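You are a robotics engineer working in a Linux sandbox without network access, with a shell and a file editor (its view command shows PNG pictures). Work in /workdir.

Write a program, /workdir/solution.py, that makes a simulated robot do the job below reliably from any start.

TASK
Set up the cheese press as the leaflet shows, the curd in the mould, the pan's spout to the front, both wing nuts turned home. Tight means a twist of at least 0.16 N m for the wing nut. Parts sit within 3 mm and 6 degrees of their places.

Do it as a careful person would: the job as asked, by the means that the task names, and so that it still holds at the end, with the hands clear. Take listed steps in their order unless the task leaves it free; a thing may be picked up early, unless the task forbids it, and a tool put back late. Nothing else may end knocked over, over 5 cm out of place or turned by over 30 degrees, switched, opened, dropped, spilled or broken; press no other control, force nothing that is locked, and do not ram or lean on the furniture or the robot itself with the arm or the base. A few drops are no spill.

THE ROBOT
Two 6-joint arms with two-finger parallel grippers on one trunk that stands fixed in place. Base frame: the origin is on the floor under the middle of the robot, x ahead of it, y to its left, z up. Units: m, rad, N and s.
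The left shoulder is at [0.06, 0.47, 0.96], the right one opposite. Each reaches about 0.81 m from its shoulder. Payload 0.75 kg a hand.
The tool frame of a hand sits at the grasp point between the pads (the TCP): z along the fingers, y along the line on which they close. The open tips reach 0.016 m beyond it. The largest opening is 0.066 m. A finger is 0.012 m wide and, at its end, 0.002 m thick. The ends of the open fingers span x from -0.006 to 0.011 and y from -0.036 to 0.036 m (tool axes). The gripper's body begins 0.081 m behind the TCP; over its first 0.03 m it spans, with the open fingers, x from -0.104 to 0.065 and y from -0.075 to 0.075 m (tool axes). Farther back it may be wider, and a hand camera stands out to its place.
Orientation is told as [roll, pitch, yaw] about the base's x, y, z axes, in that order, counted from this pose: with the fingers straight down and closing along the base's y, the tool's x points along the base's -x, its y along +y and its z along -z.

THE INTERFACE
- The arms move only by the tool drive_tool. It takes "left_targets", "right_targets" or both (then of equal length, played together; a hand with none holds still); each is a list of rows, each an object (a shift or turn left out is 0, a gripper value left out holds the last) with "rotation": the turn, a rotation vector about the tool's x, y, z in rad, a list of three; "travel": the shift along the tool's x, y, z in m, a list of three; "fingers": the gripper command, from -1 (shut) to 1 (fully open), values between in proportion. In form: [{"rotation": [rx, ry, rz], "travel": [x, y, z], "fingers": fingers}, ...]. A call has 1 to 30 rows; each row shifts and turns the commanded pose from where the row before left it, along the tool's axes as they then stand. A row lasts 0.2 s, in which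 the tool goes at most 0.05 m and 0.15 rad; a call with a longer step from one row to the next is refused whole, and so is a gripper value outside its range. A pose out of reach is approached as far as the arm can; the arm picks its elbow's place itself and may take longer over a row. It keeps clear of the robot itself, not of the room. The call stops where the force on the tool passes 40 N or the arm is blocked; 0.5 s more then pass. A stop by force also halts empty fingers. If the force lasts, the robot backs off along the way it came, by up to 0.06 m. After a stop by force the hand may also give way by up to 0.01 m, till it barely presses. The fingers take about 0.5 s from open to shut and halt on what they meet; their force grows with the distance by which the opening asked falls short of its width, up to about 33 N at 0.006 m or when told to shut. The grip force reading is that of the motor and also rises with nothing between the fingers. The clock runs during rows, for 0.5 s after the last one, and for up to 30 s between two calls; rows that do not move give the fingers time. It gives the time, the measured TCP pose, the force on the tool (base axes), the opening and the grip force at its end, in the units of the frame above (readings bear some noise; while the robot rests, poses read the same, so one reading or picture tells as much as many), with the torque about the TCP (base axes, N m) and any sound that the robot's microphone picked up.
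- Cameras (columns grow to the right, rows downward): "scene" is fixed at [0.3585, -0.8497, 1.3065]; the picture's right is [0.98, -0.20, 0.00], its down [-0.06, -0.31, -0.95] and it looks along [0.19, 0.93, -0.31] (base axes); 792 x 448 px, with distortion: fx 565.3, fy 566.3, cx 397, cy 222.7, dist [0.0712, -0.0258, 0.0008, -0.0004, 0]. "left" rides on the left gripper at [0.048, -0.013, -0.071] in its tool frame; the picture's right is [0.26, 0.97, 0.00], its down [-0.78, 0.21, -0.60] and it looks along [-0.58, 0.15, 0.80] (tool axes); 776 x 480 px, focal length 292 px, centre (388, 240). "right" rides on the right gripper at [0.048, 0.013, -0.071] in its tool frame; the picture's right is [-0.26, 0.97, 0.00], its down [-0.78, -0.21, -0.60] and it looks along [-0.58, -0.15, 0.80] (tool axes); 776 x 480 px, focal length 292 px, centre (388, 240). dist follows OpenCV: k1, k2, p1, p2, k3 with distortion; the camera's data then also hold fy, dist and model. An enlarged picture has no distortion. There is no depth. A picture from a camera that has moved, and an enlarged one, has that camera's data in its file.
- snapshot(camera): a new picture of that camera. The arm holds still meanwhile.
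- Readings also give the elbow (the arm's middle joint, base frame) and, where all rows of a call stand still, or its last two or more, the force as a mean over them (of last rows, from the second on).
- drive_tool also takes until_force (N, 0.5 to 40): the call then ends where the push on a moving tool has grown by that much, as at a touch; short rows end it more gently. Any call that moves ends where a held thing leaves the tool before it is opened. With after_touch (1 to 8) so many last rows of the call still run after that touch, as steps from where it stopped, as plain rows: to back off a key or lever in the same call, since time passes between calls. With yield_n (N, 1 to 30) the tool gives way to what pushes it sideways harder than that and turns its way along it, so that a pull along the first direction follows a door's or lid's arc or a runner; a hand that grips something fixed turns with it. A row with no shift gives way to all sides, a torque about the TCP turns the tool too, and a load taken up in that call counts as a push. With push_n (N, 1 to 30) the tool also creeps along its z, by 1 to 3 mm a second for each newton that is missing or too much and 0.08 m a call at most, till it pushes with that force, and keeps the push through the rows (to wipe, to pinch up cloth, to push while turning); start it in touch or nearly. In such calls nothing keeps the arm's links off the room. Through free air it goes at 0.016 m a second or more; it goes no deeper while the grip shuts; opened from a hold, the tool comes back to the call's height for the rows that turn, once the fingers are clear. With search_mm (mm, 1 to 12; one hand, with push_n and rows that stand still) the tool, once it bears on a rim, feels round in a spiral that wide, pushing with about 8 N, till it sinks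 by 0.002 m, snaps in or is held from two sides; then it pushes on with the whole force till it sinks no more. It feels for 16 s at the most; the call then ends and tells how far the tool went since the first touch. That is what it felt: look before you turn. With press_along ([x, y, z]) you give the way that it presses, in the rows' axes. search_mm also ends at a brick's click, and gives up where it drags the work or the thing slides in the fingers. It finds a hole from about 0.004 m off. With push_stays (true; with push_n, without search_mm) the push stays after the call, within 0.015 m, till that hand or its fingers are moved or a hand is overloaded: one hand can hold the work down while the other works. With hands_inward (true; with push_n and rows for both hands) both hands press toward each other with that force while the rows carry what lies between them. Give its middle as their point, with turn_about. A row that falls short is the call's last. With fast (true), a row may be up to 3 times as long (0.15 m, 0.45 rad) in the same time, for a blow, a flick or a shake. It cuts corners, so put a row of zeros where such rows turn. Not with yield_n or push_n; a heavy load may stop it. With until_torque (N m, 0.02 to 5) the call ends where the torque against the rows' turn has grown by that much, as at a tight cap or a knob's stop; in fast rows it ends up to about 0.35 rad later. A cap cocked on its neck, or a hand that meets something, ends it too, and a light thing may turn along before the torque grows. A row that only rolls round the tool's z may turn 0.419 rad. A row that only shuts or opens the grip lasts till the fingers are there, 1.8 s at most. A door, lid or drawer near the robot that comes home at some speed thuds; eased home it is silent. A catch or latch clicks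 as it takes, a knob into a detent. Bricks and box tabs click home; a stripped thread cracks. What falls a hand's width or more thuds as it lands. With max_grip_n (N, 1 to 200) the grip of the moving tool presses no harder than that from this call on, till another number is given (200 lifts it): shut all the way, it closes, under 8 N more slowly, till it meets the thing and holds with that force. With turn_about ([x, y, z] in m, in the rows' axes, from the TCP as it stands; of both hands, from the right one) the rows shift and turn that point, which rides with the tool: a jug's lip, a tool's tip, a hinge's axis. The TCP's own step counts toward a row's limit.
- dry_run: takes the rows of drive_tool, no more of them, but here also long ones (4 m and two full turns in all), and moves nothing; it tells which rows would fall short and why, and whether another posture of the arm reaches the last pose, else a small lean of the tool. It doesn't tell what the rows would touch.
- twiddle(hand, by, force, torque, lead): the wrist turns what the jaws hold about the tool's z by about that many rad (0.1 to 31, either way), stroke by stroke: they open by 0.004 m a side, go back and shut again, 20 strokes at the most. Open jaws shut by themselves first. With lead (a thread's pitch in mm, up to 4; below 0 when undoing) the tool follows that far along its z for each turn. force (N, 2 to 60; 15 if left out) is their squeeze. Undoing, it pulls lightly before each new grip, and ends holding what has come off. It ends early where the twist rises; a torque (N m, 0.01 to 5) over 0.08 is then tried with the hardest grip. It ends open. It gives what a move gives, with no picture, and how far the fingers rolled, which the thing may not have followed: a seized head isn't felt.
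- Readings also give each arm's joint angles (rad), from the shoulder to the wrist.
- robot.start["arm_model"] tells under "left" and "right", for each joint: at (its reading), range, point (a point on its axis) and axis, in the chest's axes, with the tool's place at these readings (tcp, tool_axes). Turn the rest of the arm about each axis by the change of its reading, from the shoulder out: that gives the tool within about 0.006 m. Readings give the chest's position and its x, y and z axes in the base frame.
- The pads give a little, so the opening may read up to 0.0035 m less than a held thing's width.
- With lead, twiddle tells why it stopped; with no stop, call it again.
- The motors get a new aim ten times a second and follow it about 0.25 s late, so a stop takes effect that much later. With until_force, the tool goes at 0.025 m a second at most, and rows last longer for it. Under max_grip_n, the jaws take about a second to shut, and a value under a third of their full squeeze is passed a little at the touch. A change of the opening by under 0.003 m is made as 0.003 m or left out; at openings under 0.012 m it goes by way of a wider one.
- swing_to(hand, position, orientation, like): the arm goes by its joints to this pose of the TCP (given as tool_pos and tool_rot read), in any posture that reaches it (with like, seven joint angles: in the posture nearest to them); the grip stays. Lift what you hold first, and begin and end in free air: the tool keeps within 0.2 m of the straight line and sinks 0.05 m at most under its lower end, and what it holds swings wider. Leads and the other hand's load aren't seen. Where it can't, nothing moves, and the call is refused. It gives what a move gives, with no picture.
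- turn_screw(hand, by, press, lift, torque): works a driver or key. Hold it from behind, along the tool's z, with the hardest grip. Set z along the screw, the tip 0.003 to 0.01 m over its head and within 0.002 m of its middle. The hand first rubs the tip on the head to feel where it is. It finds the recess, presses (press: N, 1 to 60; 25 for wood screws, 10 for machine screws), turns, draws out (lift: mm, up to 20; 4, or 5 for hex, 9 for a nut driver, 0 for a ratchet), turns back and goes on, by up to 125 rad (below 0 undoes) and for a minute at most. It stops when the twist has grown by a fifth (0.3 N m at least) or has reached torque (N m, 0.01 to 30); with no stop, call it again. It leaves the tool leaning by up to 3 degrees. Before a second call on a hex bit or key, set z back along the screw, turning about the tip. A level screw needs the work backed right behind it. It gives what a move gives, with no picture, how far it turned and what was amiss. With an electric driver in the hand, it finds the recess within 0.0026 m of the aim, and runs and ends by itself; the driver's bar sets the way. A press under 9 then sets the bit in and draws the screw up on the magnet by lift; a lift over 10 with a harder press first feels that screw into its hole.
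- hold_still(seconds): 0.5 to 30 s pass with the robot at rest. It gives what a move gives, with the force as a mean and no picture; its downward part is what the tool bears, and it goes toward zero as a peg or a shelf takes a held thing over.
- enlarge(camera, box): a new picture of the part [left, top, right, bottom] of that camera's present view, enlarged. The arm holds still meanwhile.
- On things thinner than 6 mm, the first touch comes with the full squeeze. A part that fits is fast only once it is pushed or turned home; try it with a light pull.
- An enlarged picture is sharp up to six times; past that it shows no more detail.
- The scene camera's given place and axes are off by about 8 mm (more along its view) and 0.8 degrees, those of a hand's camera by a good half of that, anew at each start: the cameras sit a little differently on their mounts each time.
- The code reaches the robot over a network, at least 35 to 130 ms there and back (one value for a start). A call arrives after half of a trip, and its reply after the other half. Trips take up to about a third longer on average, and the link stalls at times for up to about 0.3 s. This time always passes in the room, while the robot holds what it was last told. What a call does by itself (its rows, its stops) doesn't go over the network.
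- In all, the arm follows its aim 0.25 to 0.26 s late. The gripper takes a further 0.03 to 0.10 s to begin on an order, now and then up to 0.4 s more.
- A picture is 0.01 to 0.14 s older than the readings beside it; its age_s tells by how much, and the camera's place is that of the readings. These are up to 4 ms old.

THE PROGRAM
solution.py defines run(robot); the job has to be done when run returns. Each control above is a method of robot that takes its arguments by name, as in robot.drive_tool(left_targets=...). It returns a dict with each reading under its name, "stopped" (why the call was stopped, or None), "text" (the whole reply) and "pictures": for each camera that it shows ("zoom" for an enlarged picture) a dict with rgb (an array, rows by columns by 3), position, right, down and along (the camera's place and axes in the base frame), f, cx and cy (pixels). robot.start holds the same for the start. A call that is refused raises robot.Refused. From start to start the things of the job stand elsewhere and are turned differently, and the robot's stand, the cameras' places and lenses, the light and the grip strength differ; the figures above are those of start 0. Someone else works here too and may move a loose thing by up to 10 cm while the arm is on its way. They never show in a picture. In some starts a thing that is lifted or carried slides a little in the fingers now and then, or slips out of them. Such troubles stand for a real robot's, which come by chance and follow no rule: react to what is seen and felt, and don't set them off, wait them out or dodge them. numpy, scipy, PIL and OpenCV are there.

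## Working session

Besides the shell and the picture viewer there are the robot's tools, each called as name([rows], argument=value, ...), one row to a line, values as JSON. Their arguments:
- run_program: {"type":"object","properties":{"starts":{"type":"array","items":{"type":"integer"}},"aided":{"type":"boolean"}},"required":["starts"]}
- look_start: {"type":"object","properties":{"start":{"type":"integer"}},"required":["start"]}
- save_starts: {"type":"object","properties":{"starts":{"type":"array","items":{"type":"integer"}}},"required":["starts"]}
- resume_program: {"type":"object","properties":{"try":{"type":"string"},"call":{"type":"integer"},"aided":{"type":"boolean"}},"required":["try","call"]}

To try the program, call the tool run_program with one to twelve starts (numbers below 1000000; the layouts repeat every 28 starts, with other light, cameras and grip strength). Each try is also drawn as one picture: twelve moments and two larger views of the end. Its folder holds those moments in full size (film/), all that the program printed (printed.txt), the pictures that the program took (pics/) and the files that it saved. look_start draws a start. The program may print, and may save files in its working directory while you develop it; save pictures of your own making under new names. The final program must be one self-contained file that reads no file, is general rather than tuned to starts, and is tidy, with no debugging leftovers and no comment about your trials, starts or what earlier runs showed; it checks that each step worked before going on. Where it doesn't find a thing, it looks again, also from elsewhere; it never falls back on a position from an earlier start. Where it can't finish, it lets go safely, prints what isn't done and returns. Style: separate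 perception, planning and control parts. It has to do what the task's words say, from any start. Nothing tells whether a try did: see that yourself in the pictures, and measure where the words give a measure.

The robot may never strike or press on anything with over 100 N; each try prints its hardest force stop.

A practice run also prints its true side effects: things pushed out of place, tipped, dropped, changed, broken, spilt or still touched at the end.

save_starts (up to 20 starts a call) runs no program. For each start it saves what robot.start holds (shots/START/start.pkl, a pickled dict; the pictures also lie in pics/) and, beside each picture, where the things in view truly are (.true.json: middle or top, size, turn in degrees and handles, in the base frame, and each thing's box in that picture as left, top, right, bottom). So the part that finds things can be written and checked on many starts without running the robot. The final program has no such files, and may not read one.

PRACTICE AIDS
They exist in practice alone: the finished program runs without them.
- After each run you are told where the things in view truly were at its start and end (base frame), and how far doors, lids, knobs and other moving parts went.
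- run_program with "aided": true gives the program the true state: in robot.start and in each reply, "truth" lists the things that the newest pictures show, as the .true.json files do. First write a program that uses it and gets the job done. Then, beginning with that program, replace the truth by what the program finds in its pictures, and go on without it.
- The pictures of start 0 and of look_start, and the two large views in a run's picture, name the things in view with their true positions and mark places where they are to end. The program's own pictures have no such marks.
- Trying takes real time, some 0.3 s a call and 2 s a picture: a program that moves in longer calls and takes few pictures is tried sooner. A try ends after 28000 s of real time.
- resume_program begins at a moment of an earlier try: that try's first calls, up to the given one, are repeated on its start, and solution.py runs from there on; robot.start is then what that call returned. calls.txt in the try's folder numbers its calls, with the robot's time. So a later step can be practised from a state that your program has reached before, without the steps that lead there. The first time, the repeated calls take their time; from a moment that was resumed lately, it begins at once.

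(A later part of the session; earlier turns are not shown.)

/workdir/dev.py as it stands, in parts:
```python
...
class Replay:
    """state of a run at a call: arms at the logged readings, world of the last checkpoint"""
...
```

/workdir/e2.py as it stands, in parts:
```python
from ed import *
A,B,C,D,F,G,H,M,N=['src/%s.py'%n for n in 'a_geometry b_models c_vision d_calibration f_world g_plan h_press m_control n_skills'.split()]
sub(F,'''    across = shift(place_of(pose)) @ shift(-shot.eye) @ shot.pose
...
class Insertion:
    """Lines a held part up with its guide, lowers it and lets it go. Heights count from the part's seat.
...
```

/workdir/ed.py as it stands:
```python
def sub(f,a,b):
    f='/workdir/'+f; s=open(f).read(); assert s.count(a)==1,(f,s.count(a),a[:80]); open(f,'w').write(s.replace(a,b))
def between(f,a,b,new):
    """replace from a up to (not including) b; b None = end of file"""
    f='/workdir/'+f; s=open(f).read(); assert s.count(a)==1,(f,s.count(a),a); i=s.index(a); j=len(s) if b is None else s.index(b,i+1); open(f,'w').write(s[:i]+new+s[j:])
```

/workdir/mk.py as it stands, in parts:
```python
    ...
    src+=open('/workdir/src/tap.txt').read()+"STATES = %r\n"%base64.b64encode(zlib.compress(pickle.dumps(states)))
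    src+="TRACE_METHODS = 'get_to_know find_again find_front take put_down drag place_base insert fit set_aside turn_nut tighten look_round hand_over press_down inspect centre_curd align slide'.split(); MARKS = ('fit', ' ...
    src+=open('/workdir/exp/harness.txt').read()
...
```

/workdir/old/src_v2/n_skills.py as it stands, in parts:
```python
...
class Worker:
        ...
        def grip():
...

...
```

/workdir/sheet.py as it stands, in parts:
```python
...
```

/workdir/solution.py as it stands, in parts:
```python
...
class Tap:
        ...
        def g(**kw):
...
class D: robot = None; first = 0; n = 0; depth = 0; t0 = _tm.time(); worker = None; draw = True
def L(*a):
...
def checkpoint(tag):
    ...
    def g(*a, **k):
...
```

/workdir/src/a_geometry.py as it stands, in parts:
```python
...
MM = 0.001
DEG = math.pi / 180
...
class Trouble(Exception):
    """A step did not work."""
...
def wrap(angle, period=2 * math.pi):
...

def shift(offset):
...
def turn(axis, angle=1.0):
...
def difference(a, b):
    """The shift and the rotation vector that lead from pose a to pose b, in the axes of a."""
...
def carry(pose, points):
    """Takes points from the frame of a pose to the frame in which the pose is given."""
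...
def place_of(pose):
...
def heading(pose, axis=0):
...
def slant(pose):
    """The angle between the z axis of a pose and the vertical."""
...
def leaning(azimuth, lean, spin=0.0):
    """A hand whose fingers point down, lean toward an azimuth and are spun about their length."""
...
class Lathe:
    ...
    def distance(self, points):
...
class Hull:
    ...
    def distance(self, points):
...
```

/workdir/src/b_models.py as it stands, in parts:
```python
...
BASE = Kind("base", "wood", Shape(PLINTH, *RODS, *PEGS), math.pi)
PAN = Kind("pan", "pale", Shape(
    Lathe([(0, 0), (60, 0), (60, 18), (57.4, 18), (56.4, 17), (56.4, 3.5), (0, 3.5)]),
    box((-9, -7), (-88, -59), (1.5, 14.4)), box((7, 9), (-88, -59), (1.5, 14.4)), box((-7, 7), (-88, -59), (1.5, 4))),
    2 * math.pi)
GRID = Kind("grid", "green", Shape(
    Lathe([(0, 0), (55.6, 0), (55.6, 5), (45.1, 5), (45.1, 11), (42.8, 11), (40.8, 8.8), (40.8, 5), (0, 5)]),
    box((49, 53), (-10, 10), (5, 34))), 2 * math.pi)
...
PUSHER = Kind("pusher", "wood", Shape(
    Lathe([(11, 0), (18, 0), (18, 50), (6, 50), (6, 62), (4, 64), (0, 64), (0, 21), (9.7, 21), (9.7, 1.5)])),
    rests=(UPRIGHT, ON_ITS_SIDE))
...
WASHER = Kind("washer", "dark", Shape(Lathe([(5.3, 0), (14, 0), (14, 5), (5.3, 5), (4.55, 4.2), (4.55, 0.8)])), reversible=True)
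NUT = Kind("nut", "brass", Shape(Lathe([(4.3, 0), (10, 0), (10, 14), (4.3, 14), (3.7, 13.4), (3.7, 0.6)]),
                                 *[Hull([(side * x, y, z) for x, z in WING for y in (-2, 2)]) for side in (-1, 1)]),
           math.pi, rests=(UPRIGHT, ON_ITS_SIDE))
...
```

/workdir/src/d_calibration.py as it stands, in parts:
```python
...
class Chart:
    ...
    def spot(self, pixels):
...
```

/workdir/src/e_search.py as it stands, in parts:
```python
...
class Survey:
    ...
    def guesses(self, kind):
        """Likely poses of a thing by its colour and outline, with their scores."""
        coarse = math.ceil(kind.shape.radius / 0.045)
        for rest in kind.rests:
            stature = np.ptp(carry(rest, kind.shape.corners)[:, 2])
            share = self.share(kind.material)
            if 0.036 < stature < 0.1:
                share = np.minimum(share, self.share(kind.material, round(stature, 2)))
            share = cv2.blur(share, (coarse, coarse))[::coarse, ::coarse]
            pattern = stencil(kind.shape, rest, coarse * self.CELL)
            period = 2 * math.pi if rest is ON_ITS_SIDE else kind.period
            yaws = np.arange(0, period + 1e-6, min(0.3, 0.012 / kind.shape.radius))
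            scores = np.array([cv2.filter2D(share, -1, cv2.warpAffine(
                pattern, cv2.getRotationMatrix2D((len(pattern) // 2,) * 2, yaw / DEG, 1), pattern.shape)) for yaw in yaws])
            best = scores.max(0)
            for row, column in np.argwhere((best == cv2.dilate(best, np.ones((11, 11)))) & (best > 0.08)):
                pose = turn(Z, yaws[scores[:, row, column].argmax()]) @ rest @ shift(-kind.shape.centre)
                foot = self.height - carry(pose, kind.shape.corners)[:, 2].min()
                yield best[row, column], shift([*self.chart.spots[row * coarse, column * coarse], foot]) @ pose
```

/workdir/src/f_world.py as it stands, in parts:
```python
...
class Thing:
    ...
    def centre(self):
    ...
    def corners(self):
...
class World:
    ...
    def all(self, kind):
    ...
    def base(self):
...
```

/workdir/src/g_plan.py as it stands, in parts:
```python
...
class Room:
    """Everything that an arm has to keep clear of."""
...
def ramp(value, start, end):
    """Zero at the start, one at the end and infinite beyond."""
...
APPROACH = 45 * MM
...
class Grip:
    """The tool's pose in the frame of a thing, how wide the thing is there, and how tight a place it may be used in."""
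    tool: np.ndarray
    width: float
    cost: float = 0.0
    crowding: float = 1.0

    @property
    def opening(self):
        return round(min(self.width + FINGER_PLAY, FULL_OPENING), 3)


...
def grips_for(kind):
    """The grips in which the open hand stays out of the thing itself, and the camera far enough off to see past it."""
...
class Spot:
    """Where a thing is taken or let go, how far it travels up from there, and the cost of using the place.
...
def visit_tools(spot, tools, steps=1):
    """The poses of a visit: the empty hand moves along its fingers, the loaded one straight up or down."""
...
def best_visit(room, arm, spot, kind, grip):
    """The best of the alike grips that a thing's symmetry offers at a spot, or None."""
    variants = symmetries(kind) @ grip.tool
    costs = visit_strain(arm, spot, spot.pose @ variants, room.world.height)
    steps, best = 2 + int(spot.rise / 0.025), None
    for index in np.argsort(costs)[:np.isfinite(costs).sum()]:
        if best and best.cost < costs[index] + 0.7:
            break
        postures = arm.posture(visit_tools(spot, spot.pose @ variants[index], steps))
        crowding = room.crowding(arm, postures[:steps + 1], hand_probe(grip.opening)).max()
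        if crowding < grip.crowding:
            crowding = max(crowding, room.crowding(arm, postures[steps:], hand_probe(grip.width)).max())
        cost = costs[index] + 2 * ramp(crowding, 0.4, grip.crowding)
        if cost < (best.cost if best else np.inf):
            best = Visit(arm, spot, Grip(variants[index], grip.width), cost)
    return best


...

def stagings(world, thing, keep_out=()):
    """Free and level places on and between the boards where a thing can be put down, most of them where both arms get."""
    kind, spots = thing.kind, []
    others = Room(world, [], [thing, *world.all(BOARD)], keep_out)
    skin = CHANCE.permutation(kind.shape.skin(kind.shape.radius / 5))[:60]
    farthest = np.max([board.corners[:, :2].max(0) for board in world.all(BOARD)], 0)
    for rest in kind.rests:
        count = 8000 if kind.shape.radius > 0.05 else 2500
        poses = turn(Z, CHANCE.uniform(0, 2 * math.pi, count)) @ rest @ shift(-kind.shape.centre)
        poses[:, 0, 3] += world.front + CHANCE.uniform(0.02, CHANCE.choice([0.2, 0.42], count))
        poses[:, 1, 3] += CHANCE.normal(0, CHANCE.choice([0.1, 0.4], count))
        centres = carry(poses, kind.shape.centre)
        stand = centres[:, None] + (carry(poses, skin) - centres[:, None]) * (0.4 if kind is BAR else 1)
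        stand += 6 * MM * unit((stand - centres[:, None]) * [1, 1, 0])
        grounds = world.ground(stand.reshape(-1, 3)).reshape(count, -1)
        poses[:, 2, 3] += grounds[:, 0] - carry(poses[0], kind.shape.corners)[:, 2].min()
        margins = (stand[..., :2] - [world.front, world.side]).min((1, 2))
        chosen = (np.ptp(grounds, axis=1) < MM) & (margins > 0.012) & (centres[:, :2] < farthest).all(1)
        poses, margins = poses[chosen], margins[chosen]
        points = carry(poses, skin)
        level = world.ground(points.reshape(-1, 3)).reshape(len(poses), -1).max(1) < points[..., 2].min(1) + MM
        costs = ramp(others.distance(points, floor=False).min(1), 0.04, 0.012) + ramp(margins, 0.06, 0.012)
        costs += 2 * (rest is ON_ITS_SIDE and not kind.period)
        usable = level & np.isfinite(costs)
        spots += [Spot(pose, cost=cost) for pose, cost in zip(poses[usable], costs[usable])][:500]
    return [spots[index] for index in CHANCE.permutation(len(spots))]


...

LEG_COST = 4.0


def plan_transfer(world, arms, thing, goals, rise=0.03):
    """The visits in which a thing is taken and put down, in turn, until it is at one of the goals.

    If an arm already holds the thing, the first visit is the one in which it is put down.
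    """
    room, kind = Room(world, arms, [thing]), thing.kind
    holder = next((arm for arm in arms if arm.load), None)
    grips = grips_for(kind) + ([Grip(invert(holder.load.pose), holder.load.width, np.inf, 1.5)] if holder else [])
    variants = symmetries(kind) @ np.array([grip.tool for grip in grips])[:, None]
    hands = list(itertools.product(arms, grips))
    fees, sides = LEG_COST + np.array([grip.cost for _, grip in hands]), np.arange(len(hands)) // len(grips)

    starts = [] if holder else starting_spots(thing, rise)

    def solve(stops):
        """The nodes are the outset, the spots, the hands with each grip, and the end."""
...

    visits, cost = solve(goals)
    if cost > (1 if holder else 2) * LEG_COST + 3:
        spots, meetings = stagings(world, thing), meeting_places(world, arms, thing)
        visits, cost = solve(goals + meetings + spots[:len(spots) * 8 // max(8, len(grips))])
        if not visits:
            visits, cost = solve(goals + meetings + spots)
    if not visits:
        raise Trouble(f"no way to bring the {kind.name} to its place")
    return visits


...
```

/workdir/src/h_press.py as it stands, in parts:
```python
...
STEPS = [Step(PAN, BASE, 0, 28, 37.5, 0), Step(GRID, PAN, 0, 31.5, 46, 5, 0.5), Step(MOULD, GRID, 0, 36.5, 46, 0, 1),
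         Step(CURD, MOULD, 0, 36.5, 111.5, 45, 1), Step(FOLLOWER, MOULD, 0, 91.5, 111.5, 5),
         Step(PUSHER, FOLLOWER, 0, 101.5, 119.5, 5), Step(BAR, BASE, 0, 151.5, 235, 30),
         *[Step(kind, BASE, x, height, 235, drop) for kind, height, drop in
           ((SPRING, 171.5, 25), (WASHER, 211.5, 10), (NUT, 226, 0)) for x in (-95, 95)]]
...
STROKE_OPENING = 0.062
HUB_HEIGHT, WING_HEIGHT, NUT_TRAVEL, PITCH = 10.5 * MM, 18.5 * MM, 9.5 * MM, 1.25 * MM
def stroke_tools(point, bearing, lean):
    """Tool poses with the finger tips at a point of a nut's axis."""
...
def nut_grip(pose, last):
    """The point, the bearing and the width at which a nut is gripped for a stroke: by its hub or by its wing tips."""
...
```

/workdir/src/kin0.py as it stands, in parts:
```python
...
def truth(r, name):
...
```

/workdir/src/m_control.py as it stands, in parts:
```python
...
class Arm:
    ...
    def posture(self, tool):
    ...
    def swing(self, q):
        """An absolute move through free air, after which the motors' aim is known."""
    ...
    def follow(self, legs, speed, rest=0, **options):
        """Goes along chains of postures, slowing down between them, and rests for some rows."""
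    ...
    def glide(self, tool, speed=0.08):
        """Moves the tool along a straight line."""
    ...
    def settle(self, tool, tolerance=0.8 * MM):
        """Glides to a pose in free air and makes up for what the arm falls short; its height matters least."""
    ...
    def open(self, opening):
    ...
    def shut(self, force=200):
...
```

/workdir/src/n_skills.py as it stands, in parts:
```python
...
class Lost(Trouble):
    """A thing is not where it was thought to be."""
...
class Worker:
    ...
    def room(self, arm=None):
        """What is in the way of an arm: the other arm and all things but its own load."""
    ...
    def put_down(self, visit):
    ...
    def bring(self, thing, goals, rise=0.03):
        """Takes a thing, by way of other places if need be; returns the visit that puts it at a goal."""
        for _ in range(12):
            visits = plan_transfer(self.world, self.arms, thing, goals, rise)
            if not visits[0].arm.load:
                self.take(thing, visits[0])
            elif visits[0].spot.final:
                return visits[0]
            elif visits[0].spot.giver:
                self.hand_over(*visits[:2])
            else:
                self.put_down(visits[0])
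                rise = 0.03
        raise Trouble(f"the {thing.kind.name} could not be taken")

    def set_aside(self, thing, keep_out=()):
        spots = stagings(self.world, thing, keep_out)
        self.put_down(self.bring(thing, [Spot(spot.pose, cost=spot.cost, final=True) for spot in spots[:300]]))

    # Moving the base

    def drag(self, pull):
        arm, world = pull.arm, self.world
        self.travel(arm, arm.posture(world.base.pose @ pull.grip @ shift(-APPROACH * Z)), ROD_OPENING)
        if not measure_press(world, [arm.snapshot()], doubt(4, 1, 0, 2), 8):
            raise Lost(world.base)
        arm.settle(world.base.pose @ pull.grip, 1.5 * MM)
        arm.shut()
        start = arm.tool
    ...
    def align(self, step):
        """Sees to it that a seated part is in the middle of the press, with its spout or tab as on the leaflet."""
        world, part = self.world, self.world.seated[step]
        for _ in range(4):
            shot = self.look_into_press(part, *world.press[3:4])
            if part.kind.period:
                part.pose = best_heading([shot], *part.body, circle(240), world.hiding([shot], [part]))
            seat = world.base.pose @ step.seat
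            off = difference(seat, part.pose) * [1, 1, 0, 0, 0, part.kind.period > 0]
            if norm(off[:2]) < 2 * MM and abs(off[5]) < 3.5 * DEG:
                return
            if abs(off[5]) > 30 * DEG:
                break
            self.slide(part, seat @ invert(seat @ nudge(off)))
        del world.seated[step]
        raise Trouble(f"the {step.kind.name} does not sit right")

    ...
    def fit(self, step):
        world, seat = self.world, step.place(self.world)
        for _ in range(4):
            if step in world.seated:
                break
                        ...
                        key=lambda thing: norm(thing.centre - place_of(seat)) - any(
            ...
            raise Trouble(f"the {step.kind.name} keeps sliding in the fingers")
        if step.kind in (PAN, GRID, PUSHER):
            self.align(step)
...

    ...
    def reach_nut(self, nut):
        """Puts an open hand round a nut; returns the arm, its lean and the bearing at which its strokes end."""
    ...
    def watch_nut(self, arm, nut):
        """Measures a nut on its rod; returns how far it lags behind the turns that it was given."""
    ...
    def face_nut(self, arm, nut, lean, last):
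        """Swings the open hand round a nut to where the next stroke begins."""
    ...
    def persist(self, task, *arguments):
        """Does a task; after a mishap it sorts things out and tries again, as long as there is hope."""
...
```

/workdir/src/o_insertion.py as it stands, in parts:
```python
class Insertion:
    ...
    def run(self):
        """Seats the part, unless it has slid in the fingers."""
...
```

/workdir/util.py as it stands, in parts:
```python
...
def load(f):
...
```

View /tmp/a.jpg

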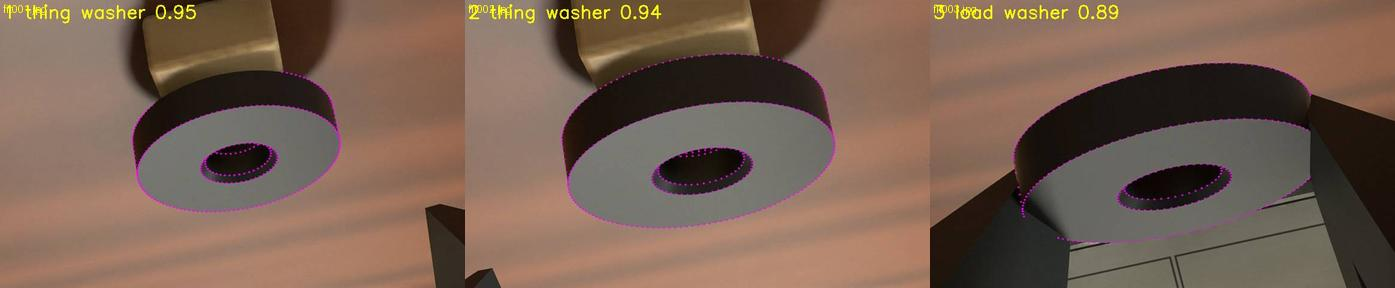

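```bash
cd /workdir && cat > e3.py <<'E'
from ed import *
A,B,C,D,F,G,H,M,N=['src/%s.py'%n for n in 'a_geometry b_models c_vision d_calibration f_world g_plan h_press m_control n_skills'.split()]
sub(G,'''how wide the thing is there, and how tight a place it may be used in."""''','''how wide the thing is there, and whether the thing is already held so."""''')
sub(G,'''    crowding: float = 1.0

    @property
    def opening''','''    held: bool = False

    @property
    def opening''')
sub(G,'''    """The best of the alike grips that a thing's symmetry offers at a spot, or None."""''',
'''    """The best of the alike grips that a thing's symmetry offers at a spot, or None.

    A hold cannot be chosen any more, so it may do with less room, and its finger tips may touch down first.
    """''')
sub(G,'''    steps, best = 2 + int(spot.rise / 0.025), None
''','''    steps, best = 2 + int(spot.rise / 0.025), None
    pose, limit = (shift(2.5 * MM * Z) @ spot.pose, 1.5) if grip.held else (spot.pose, 1.0)
''')
sub(G,'''visit_tools(spot, spot.pose @ variants[index], steps))''','''visit_tools(spot, pose @ variants[index], steps))''')
sub(G,'''        if crowding < grip.crowding:''','''        if crowding < limit:''')
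sub(G,'''ramp(crowding, 0.4, grip.crowding)''','''ramp(crowding, 0.4, limit)''')
sub(G,'''holder.load.width, np.inf, 1.5)''','''holder.load.width, np.inf, True)''')
sub(G,'''def stagings(world, thing, keep_out=()):''','''def stagings(world, thing, keep_out=(), rests=None):''')
sub(G,'''    for rest in kind.rests:
        count = 8000''','''    for rest in rests or kind.rests:
        count = 8000''')
sub(G,'''        raise Trouble(f"no way to bring the {kind.name} to its place")''','''        raise NoWay(f"no way to bring the {kind.name} to its place")''')
sub(G,'''LEG_COST = 4.0
''','''LEG_COST = 4.0


class NoWay(Trouble):
    """No plan takes a thing to its goal."""
''')
sub(N,'''    # Moving the base
''','''    def shed(self, arm):
        """Lays down a thing that is held too crookedly for any plan, and lets it tip into a pose of its own."""
        thing, held = arm.load.thing, shift(-place_of(arm.load.pose)) @ arm.load.pose
        spots = stagings(self.world, thing, rests=[*leaning(0, np.arange(-30, 61, 30) * DEG) @ held])
        goals = [Spot(shift(2 * MM * Z) @ spot.pose, cost=spot.cost, final=True) for spot in spots[:400]]
        self.put_down(plan_transfer(self.world, self.arms, thing, goals)[0])
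        raise Lost(thing)

    # Moving the base
''')
sub(N,'''            visits = plan_transfer(self.world, self.arms, thing, goals, rise)
            if not visits[0].arm.load:''','''            try:
                visits = plan_transfer(self.world, self.arms, thing, goals, rise)
            except NoWay:
                for arm in self.arms:
                    if arm.load:
                        self.shed(arm)
                raise
            if not visits[0].arm.load:''')
between(N,'''        for _ in range(4):
            if step in world.seated:''','''        if step.kind in (PAN, GRID, PUSHER):''','''        for attempt in itertools.count():
            if step in world.seated:
                break
            if attempt == 4:
                raise Trouble(f"the {step.kind.name} keeps sliding in the fingers")
            thing = min((thing for thing in world.all(step.kind) if thing not in world.press),
                        key=lambda thing: norm(thing.centre - place_of(seat)) - any(
                            arm.load and arm.load.thing is thing for arm in self.arms))
            above = place_of(seat)[2] + (step.entry + 16 - step.height) * MM - thing.corners[:, 2].min()
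            on_guide = norm((thing.centre - carry(seat, step.kind.shape.centre))[:2]) < 0.02
            Insertion(self, step, self.bring(thing, step.goals(seat), max(0.03, above * on_guide))).run()
''')
sub('mk.py',"centre_curd align slide'","centre_curd align slide shed reach_nut'")
E
python3 e3.py; cat > exp/f3.py <<'E'
def tnut(nut):
    t = min(truth(NUT), key=lambda t: norm(np.array(t['centre']) - nut.centre), default=None); b = truth(BASE)
    return t and 'true z %.1f yaw %.0f base %.0f' % ((t['foot_top_z'][0] - (b[0]['foot_top_z'][0] if b else D.worker.world.height)) * 1e3, t['yaw'], b[0]['yaw'] if b else 0)
def xstroke(w, arm, nut, lean, last, squeeze, most=math.pi, speed=0.1, **options):
    point, first, width = nut_grip(nut.pose, last); sweep = min(first - last, most)
    arm.settle(stroke_tools(point, first, lean), 1.2 * MM); arm.shut(squeeze); m0 = arm.moment[2]; w0 = arm.opening; h0 = heading(arm.tool, 1); stop = ''
    try: arm.follow([arm.posture(stroke_tools(point, np.linspace(first, first - sweep, 12)[1:], lean))], speed, rest=3, **options)
    except Stopped as e: stop = str(e)[22:90]
    done = -wrap(heading(arm.tool, 1) - h0)
    L('stroke', 'hub' if width < .03 else 'WING', 'sq', squeeze, options, 'sweep %.0f/%.0f w %.1f>%.1f Mz %.2f>%.2f' % (done / DEG, sweep / DEG, w0 * 1e3, arm.opening * 1e3, m0, arm.moment[2]), 'F', arm.force, stop, D.robot.last.get('sound') or '')
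    nut.pose = nut.pose @ turn(Z, -done) @ shift(-PITCH * done / (2 * math.pi) * Z)
    arm.open(STROKE_OPENING)
    if stop: arm.swing(arm.q)
def look(w, arm, nut, lean, last):
    w.face_nut(arm, nut, lean, last); lag = w.watch_nut(arm, nut); h = difference(w.world.base.pose, nut.pose)[2] * 1e3
    L('nut h %.1f yaw %.0f lag %.0f' % (h, heading(nut.pose) / DEG, lag / DEG), tnut(nut)); return h, lag
def run_down(w, step):
    nut = w.world.seated[step]; checkpoint('run_down')
    arm, lean, last = w.reach_nut(nut)
    for i in range(45):
        h, lag = look(w, arm, nut, lean, last)
        if h < 217.6 or (lag > 20 * DEG and h < 219): break
        xstroke(w, arm, nut, lean, last, 8, **({'until_torque': .2} if step.x > 0 and i % 4 < 2 else {}))
    arm.glide(arm.tool @ shift(-APPROACH * Z))
def tighten(w, step):
    nut = w.world.seated[step]; checkpoint('tighten')
    arm, lean, last = w.reach_nut(nut); h, lag = look(w, arm, nut, lean, last)
    for level in ((5, 8, 12, 18, 33) if step.x < 0 else (.1, .16, .24, .35)):
        for i in range(14):
            if step.x < 0: xstroke(w, arm, nut, lean, last, level, 40 * DEG, .05)
            else: xstroke(w, arm, nut, lean, last, 200, 40 * DEG, .03, until_torque=level)
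            stopped = any(e.get('stopped') for e in D.robot.log[-3:])
            h, lag = look(w, arm, nut, lean, last)
            if lag > 10 * DEG or stopped: break
    arm.glide(arm.tool @ shift(-APPROACH * Z))
def main(w):
    if not w.world.seated:
        w.persist(w.find_front)
        w.persist(w.place_base)
    for step in STEPS:
        if step not in w.world.seated: w.persist(w.fit, step)
    for step in STEPS[-2:]: w.persist(run_down, w, step)
    for step in STEPS[-2:]: w.persist(tighten, w, step)
    checkpoint('end')
E
python3 mk.py exp/f3.py 025_start0:361
```

```text
2739 lines
```

resume_program(try="025_start0", call=361, aided=true)

```text
start 0: the program ran to its end; ended at 568 s after 18 calls; force stops 0; side effects: none; picture: runs/028_start0/film.png
truly, at the start (base frame, m): press base middle [0.567, 0.145, 1.032], turned -114.0 degrees; drip pan middle [0.601, 0.557, 0.934], turned -90.0 degrees; draining grid middle [0.678, 0.382, 0.942], turned -87.0 degrees; cheese mould middle [0.458, 0.374, 0.962], turned 139.0 degrees; wrapped curd middle [0.468, 0.487, 0.952], turned -90.0 degrees; follower disc middle [0.43, 0.602, 0.939], turned 50.0 degrees; pusher block middle [0.446, -0.113, 0.957], turned -49.0 degrees; pressure bar middle [0.644, -0.208, 0.935], turned -93.0 degrees; press spring middle [0.414, -0.193, 0.935], turned 90.0 degrees; spring washer middle [0.558, -0.224, 0.935], turned -93.0 degrees; press spring middle [0.397, -0.304, 0.923], turned -96.0 degrees; spring washer middle [0.555, -0.288, 0.935], turned -93.0 degrees; wing nut middle [0.475, -0.208, 0.934], turned 128.0 degrees; wing nut middle [0.47, -0.274, 0.937], turned -93.0 degrees; press parts board middle [0.559, -0.204, 0.928],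 turned -93.0 degrees; dairy board middle [0.552, 0.472, 0.92], turned -90.0 degrees
truly, at the end (base frame, m): press base middle [0.488, 0.155, 1.032], turned -98.0 degrees; drip pan middle [0.475, 0.157, 0.952], turned -98.0 degrees; draining grid middle [0.488, 0.155, 0.964], turned -98.0 degrees; cheese mould middle [0.488, 0.155, 0.989], turned 117.0 degrees; follower disc middle [0.487, 0.155, 1.021], turned 10.0 degrees; pusher block middle [0.488, 0.155, 1.049], turned -13.0 degrees; pressure bar middle [0.488, 0.155, 1.077], turned 81.0 degrees; press spring middle [0.502, 0.249, 1.107], turned 150.0 degrees; spring washer middle [0.447, -0.01, 0.917], turned -20.0 degrees; press spring middle [0.475, 0.061, 1.107], turned 178.0 degrees; spring washer middle [0.555, -0.288, 0.935], turned -93.0 degrees; wing nut middle [0.475, -0.207, 0.934], turned 128.0 degrees; wing nut middle [0.471, -0.273, 0.937], turned -93.0 degrees; press parts board middle [0.56, -0.203, 0.928], turned -93.0 degrees; baking cabinet left drawer middle [0.604, 0.228, 0.775], slid to 0.0 (shut 0.0, open 0.424); leaflet middle [0.82, -0.21, 1.048], turned -90.0 degrees
truly, parts that move: baking cabinet left drawer slides from 0 (shut) to 424 (open) mm: 0 at the start, 0 to 0 on the way, 0 at the end
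  File "solution.py", line 2232, in bring
    visits = plan_transfer(self.world, self.arms, thing, goals, rise)
  File "solution.py", line 2655, in g
    try: r = f(*a, **k)
             ~^^^^^^^^^
  File "solution.py", line 1599, in plan_transfer
    raise NoWay(f"no way to bring the {kind.name} to its place")
<run_path>.NoWay: no way to bring the washer to its place
```

```bash
cd /workdir; python3 lg.py 028_start0 | cut -c1-150 | head -150
```

```text
#363 t536 r3 fit step9:washer
#363 t536 r11 take washer[558 -217 936] t0 <right lean 40 az 0 at [558 -217 933] c0.3>
#372 t555 r39 put_down <right lean 39 az 71 at [445 -6 915] c0.1>
#379 t568 r71 !! plan_transfer NoWay no way to bring the washer to its place
#379 t568 r71 fit step9:washer
#379 t568 r78 !! plan_transfer NoWay no way to bring the washer to its place
#379 t568 r78 fit step9:washer
#379 t568 r84 !! plan_transfer NoWay no way to bring the washer to its place
#379 t568 r84 fit step9:washer
#379 t568 r91 !! plan_transfer NoWay no way to bring the washer to its place
#379 t568 r91 Traceback (most recent call last):
#379 t568 r91 end
```

```bash
cd /workdir && python3 lg.py 028_start0 363 379 -a | cut -c1-250; grep -m1 "plan_transfer ->" runs/028_start0/log.txt; cat > t65.py <<'E'
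from dev import *
R=Replay('028_start0',379); W=R.world
t=W.all(WASHER); print(W.height,[ (place_of(x.pose)*1e3,slant(x.pose)/DEG) for x in t])
t=min(t,key=lambda t:t.centre[0]); room=Room(W,R.arms,[t]); print(room.distance(t.corners).min())
for dz in (0,.001,.002):
    sp=Spot(shift(dz*Z)@t.pose)
    for a in R.arms:
        print(dz,a.side,[(int(180-slant(sp.pose@g.tool)/DEG),round(v.cost,1)) for g in grips_for(WASHER) for v in [best_visit(room,a,sp,WASHER,g)] if v])
E
python3 t65.py
```

```text
#363 t536 r3 fit step9:washer
#363 t536 r11 plan_transfer -> [<right lean 40 az 0 at [558 -217 933] c0.3> <right lean 40 az 80 at [439 -9 915] c1.6> <left lean 40 az -24 at [
#363 t536 r11 take washer[558 -217 936] t0 <right lean 40 az 0 at [558 -217 933] c0.3>
  f1 t washer .95 0.3 0.3 -0.5 | -0 0 -0
  f2 t washer .94 0.0 0.0 0.1 | 0 0 -0
#369 t552 r30 settle 1 [0.39 0.25 -1.05]
#370 t554 r32 shut -> 25.0 F [-5.7 -3.6 0.2]
  f3 l washer .91 -0.9 0.3 -0.2 | -0 -0 0
#372 t555 r39 plan_transfer -> [<right lean 39 az 71 at [445 -6 915] c0.1> <left lean 30 az -18 at [445 -6 915] c1.7> <left lean 30 az -23 at [4
#372 t555 r39 put_down <right lean 39 az 71 at [445 -6 915] c0.1>
  f4 l washer .93 0.2 -0.4 -0.3 | 0 -0 -0
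#375 t564 r57 settle 1 [0.01 -0.04 -1.4 ]
  f5 t washer .84 0.2 0.2 -0.4 | -0 -0 0
#379 t568 r71 !! plan_transfer NoWay no way to bring the washer to its place
#379 t568 r71 fit step9:washer
#379 t568 r78 !! plan_transfer NoWay no way to bring the washer to its place
#379 t568 r78 fit step9:washer
#379 t568 r84 !! plan_transfer NoWay no way to bring the washer to its place
#379 t568 r84 fit step9:washer
#379 t568 r91 !! plan_transfer NoWay no way to bring the washer to its place
#379 t568 r91 Traceback (most recent call last):
#379 t568 r91 end
#363 t536 r11   plan_transfer -> [<right lean 40 az 0 at [ 558. -217.  933.] c0.3> <right lean 40 az 80 at [439.  -9. 915.] c1.6> <left lean 40 az -24 at [439.  -9. 915.] c1.6> <left lean 40 az -23 at [ 499.  255. 1126.] c0.0 FINAL>] 8s
0.9146278991366286 [(array([ 555.39, -282.38,  933.6 ]), np.float64(0.6597976188875867)), (array([444.93,  -5.5 , 914.25]), np.float64(0.17378417674280333))]
-0.0004186683800360136
0 right []
0 left []
0.001 right [(30, np.float64(1.0)), (20, np.float64(1.2)), (19, np.float64(3.7)), (29, np.float64(2.1)), (39, np.float64(0.9))]
0.001 left [(30, np.float64(1.4)), (20, np.float64(2.7)), (29, np.float64(1.6)), (39, np.float64(1.4))]
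0.002 right [(30, np.float64(0.4)), (20, np.float64(0.7)), (19, np.float64(3.2)), (29, np.float64(1.5)), (39, np.float64(0.3))]
0.002 left [(30, np.float64(1.4)), (20, np.float64(2.7)), (29, np.float64(1.4)), (39, np.float64(1.2))]
```

```bash
cd /workdir && python3 - <<'E'
from ed import *
N='src/n_skills.py'; F='src/f_world.py'
sub(N,'''        for _ in range(12):
            try:
                visits''','''        for _ in range(12):
            sunk = 0.5 * MM - Room(self.world, [], [thing]).distance(thing.corners).min()
            thing.pose = shift(np.clip(sunk, 0, 3 * MM) * Z) @ thing.pose
            try:
                visits''')
E
python3 mk.py exp/f3.py 025_start0:361
```

```text
2741 lines
```

resume_program(try="025_start0", call=361, aided=true)

```text
start 0: the program ran to its end; ended at 819 s after 173 calls; force stops 0; side effects: none; picture: runs/029_start0/film.png
truly, at the start (base frame, m): press base middle [0.567, 0.145, 1.032], turned -114.0 degrees; drip pan middle [0.601, 0.557, 0.934], turned -90.0 degrees; draining grid middle [0.678, 0.382, 0.942], turned -87.0 degrees; cheese mould middle [0.458, 0.374, 0.962], turned 139.0 degrees; wrapped curd middle [0.468, 0.487, 0.952], turned -90.0 degrees; follower disc middle [0.43, 0.602, 0.939], turned 50.0 degrees; pusher block middle [0.446, -0.113, 0.957], turned -49.0 degrees; pressure bar middle [0.644, -0.208, 0.935], turned -93.0 degrees; press spring middle [0.414, -0.193, 0.935], turned 90.0 degrees; spring washer middle [0.558, -0.224, 0.935], turned -93.0 degrees; press spring middle [0.397, -0.304, 0.923], turned -96.0 degrees; spring washer middle [0.555, -0.288, 0.935], turned -93.0 degrees; wing nut middle [0.475, -0.208, 0.934], turned 128.0 degrees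; wing nut middle [0.47, -0.274, 0.937], turned -93.0 degrees; press parts board middle [0.559, -0.204, 0.928], turned -93.0 degrees; dairy board middle [0.552, 0.472, 0.92], turned -90.0 degrees
truly, at the end (base frame, m): press base middle [0.488, 0.155, 1.032], turned -98.0 degrees; drip pan middle [0.475, 0.157, 0.952], turned -98.0 degrees; draining grid middle [0.488, 0.155, 0.964], turned -98.0 degrees; cheese mould middle [0.488, 0.155, 0.989], turned 117.0 degrees; follower disc middle [0.487, 0.155, 1.021], turned 10.0 degrees; pusher block middle [0.488, 0.155, 1.049], turned -13.0 degrees; pressure bar middle [0.488, 0.155, 1.077], turned 81.0 degrees; press spring middle [0.502, 0.249, 1.107], turned 150.0 degrees; spring washer middle [0.501, 0.249, 1.129], turned -113.0 degrees; press spring middle [0.475, 0.061, 1.107], turned 178.0 degrees; spring washer middle [0.472, -0.077, 0.927], turned -126.0 degrees; wing nut middle [0.475, -0.208, 0.934], turned 128.0 degrees; wing nut middle [0.471, -0.273, 0.937], turned -93.0 degrees; dairy board middle [0.552, 0.472, 0.92], turned -90.0 degrees
truly, parts that move: baking cabinet left drawer slides from 0 (shut) to 424 (open) mm: 0 at the start, 0 to 0 on the way, 0 at the end
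                [body for other in others for body in other.bodies])
  File "solution.py", line 1205, in __init__
    self.rods = carry(world.base.pose, self.ROD_POINTS)
                      ^^^^^^^^^^
  File "solution.py", line 915, in base
    return self.all(BASE)[0]
           ~~~~~~~~~~~~~~^^^
IndexError: list index out of range
```

```bash
cd /workdir; python3 lg.py 029_start0 | cut -c1-150 | head -120
```

```text
#363 t536 r4 fit step9:washer
#363 t536 r15 take washer[558 -217 936] t0 <right lean 30 az 30 at [558 -217 934] c0.2>
#372 t557 r44 put_down <right lean 30 az 30 at [474 -1 915] c0.3>
#381 t573 r68 take washer[475 -0 918] t0 <left lean 40 az 0 at [475 -0 915] c1.7>
  f8 l washer .86 -2.1 0.5 -0.0 | 3 -1 -3
#391 t591 r93 run left washer off [-22.8 -255 -181.4]
  f12 s press .36 1.4 0.5 -1.2 | -0 0 -1
#396 t603 r122 post_watcher left washer off [-2.2 -2.3 39.4]
  f16 s press .35 -0.1 -0.2 0.1 | 0 0 -0
  f17 s press .38 -0.0 -0.1 0.1 | -0 -0 -0
  f19 e base .30 -0.1 0.0 0.2 | 0 -0 -0
#400 t608 r138 line_up left washer off [-2.1 -2.2 38.6] [0 0 0]
  f22 s press .35 -0.0 0.1 -0.1 | -0 0 -0
  f23 s press .36 0.1 0.2 -1.2 | 0 -0 -0
  f27 l washer .58 -1.7 0.8 2.5 | -1 -1 1
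  f28 s press .34 0.2 -0.2 0.1 | 0 0 -0
  f29 s press .38 -0.0 -0.0 0.1 | 0 -0 -0
  f31 e base .39 0.6 -1.1 -0.4 | -0 0 -0
  f33 s press .34 0.0 0.1 0.4 | 0 0 -0
  f34 s press .38 0.1 0.3 -0.6 | 0 -0 -0
#415 t625 r176 sinks left washer off [0.2 1.2 27.8] 0.0115 [0 0 0] 0.02
  f39 e base .39 -0.0 0.1 0.0 | -0 -0 0
#419 t633 r197 line_up left washer off [1.5 -0.3 21.8] [-0 -0 0]
  f41 s press .36 -0.2 -0.3 0.1 | 0 0 0
  f42 s press .36 0.0 0.1 -0.0 | 0 -0 -0
  f44 e base .35 0.1 0.0 -0.3 | -0 0 0
  f46 s press .34 -0.1 -0.0 0.1 | 0 0 -0
  f47 s press .38 0.1 0.3 -0.2 | 0 -0 -0
  f49 e base .32 0.1 0.0 -0.2 | -0 0 0
#429 t641 r221 sinks left washer off [-0.7 -0.3 29 ] 0.0115 [-0 -0 0] 0.02
#432 t646 r231 sinks left washer off [2.2 -0.2 10.1] 0 [-0 -0 0] 0.04
  f56 e base .35 0.2 -0.5 -0.1 | -0 -0 -0
#437 t652 r245 check_seat left washer off [0 0 0]
  f59 e base .28 0.6 -1.2 -0.3 | 0 -0 -0
#439 t652 r249 fit step10:washer
#439 t652 r249 take washer[555 -282 936] t0 <right lean 59 az 89 at [555 -282 934] c1.1>
  f61 t washer .53 -0.3 -1.9 2.2 | -10 7 -0
  f62 t washer .30 0.3 1.2 0.1 | -0 -4 1
#449 t670 r272 run right washer off [85.1 -351.2 -159.2]
  f64 s press .35 1.2 1.8 0.6 | 0 -0 0
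  f65 s press .35 -0.0 0.0 0.0 | 0 -0 0
  f67 s press .32 -0.3 -1.2 0.1 | 0 -0 0
  f68 s press .32 0.0 -0.0 -0.1 | 0 -0 0
#454 t682 r296 post_watcher right washer off [2 -0.4 43.3]
  f70 s press .31 -0.3 -0.0 0.1 | -0 -0 -0
  f71 s press .31 -0.0 0.0 -0.1 | 0 -0 -0
  f74 l washer .21 0.0 -0.1 -1.4 | 1 -7 -2
  f75 l washer .67 -0.1 -2.0 7.3 | 5 -12 -1
#458 t686 r311 put_down <right lean 49 az 87 at [445 -0 915] c0.3>
  f76 l washer .96 -0.0 0.6 -2.3 | -0 0 0
#466 t704 r340 take washer[446 1 918] t0 <left lean 50 az 9 at [446 1 915] c1.1>
  f80 l washer .88 -3.4 0.4 0.8 | 2 -1 -2
#477 t722 r364 run left washer off [-21.9 -66.2 -178 ]
  f84 s press .31 1.1 0.2 -0.8 | 0 0 0
  f85 s press .28 0.0 0.0 -0.0 | -0 0 -0
#482 t732 r381 post_watcher left washer off [-0.6 -0 35.9]
  f87 s press .30 -0.0 -0.0 -0.1 | -0 0 -0
#485 t737 r391 !! run Lost the base was lost from sight
#485 t737 r391 set_aside washer[470 66 1165] t0
#485 t737 r393 put_down <left lean 49 az -35 at [470 -71 925] c0.1 FINAL>
#494 t752 r419 find_again base[485 161 1033] t0
#499 t758 r433 look_round 
#534 t819 r517 Traceback (most recent call last):
#534 t819 r517 end
```

```bash
cd /workdir && python3 sheet.py /tmp/a.jpg 3 0.75 $(for k in 012 017 018 020 027 031 040 061 062 075 087 089; do echo runs/029_start0/fit$k.jpg; done); python3 lg.py 029_start0 396 437 -a | cut -c1-100 | grep -v "s press"; python3 tr.py 029_start0 396 437 washer
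```

```text
#396 t603 r122 post_watcher left washer off [-2.2 -2.3 39.4]
  f19 e base .30 -0.1 0.0 0.2 | 0 -0 -0
  f20 l washer .74 0.2 -0.3 0.5 | -0 -0 0
  f21 l washer .51 -0.7 0.4 2.1 | -2 -2 2
#400 t608 r138 line_up left washer off [-2.1 -2.2 38.6] [0 0 0]
#403 t614 r145 settle 3 [0.12 0.13 0.17]
  f25 e base .43 0.1 0.0 -0.3 | -0 0 0
  f26 l washer .62 -1.0 0.6 1.3 | 0 -0 -0
  f27 l washer .58 -1.7 0.8 2.5 | -1 -1 1
#407 t619 r156 settle 2 [0.15 0.61 0.32]
  f31 e base .39 0.6 -1.1 -0.4 | -0 0 -0
  f32 l washer .67 -0.8 0.2 0.5 | 0 -0 -0
#413 t625 r170 settle 4 [0.04 1.2 0.22]
  f36 e base .41 0.5 -1.0 -0.3 | -0 0 -0
  f37 l washer .66 -0.8 0.7 0.8 | 0 -0 -0
#415 t625 r176 sinks left washer off [0.2 1.2 27.8] 0.0115 [0 0 0] 0.02
  f39 e base .39 -0.0 0.1 0.0 | -0 -0 0
  f40 l washer .61 -1.4 0.8 2.0 | -0 -1 0
#419 t633 r197 line_up left washer off [1.5 -0.3 21.8] [-0 -0 0]
#423 t637 r203 settle 4 [-0.19 0.93 0.85]
  f44 e base .35 0.1 0.0 -0.3 | -0 0 0
  f45 l washer .66 -0.8 0.6 1.0 | -0 -0 0
#427 t641 r216 settle 2 [0.07 -0.53 0.95]
  f49 e base .32 0.1 0.0 -0.2 | -0 0 0
  f50 l washer .74 -0.5 0.8 0.1 | 0 -0 -0
#429 t641 r221 sinks left washer off [-0.7 -0.3 29 ] 0.0115 [-0 -0 0] 0.02
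  f52 e base .44 -0.0 0.1 0.0 | -0 -0 0
  f53 l washer .53 -1.4 0.8 1.9 | -0 -0 0
  f54 l washer .53 -1.0 0.1 1.8 | -0 -0 0
#432 t646 r231 sinks left washer off [2.2 -0.2 10.1] 0 [-0 -0 0] 0.04
  f56 e base .35 0.2 -0.5 -0.1 | -0 -0 -0
  f57 l washer .48 -1.6 0.8 1.9 | -0 -1 0
#437 t652 r245 check_seat left washer off [0 0 0]
396 base(488 155)  washer(11 92 z251 t0 y-15)
397 base(488 155)  washer(11 92 z250 t0 y-15)
398 base(488 155)  washer(11 92 z250 t1 y-15)
401 base(488 155)  washer(13 93 z240 t0 y-15)
402 base(488 155)  washer(12 95 z239 t1 y-15)
403 base(488 155)  washer(14 94 z240 t0 y-15)
406 base(488 155)  washer(13 95 z237 t1 y-15)
407 base(488 155)  washer(12 95 z239 t1 y-15)
410 base(488 155)  washer(13 94 z240 t1 y-15)
411 base(488 155)  washer(13 94 z240 t0 y-15)
412 base(488 155)  washer(13 94 z238 t0 y-15)
413 base(488 155)  washer(13 96 z239 t1 y-15)
416 base(488 155)  washer(13 95 z233 t1 y-15)
419 base(488 155)  washer(13 94 z250 t1 y-15)
420 base(488 155)  washer(11 94 z238 t1 y-15)
421 base(488 155)  washer(12 95 z236 t2 y-15)
422 base(488 155)  washer(12 95 z240 t1 y-15)
423 base(488 155)  washer(12 96 z240 t1 y-15)
426 base(488 155)  washer(13 94 z237 t1 y-15)
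427 base(488 155)  washer(13 94 z240 t1 y-15)
429 base(488 155)  washer(12 94 z240 t1 y-15)
430 base(488 155)  washer(14 95 z222 t0 y-15)
433 base(488 155)  washer(13 94 z212 t1 y-15)
436 base(488 155)  washer(13 94 z212 t0 y-15)
```

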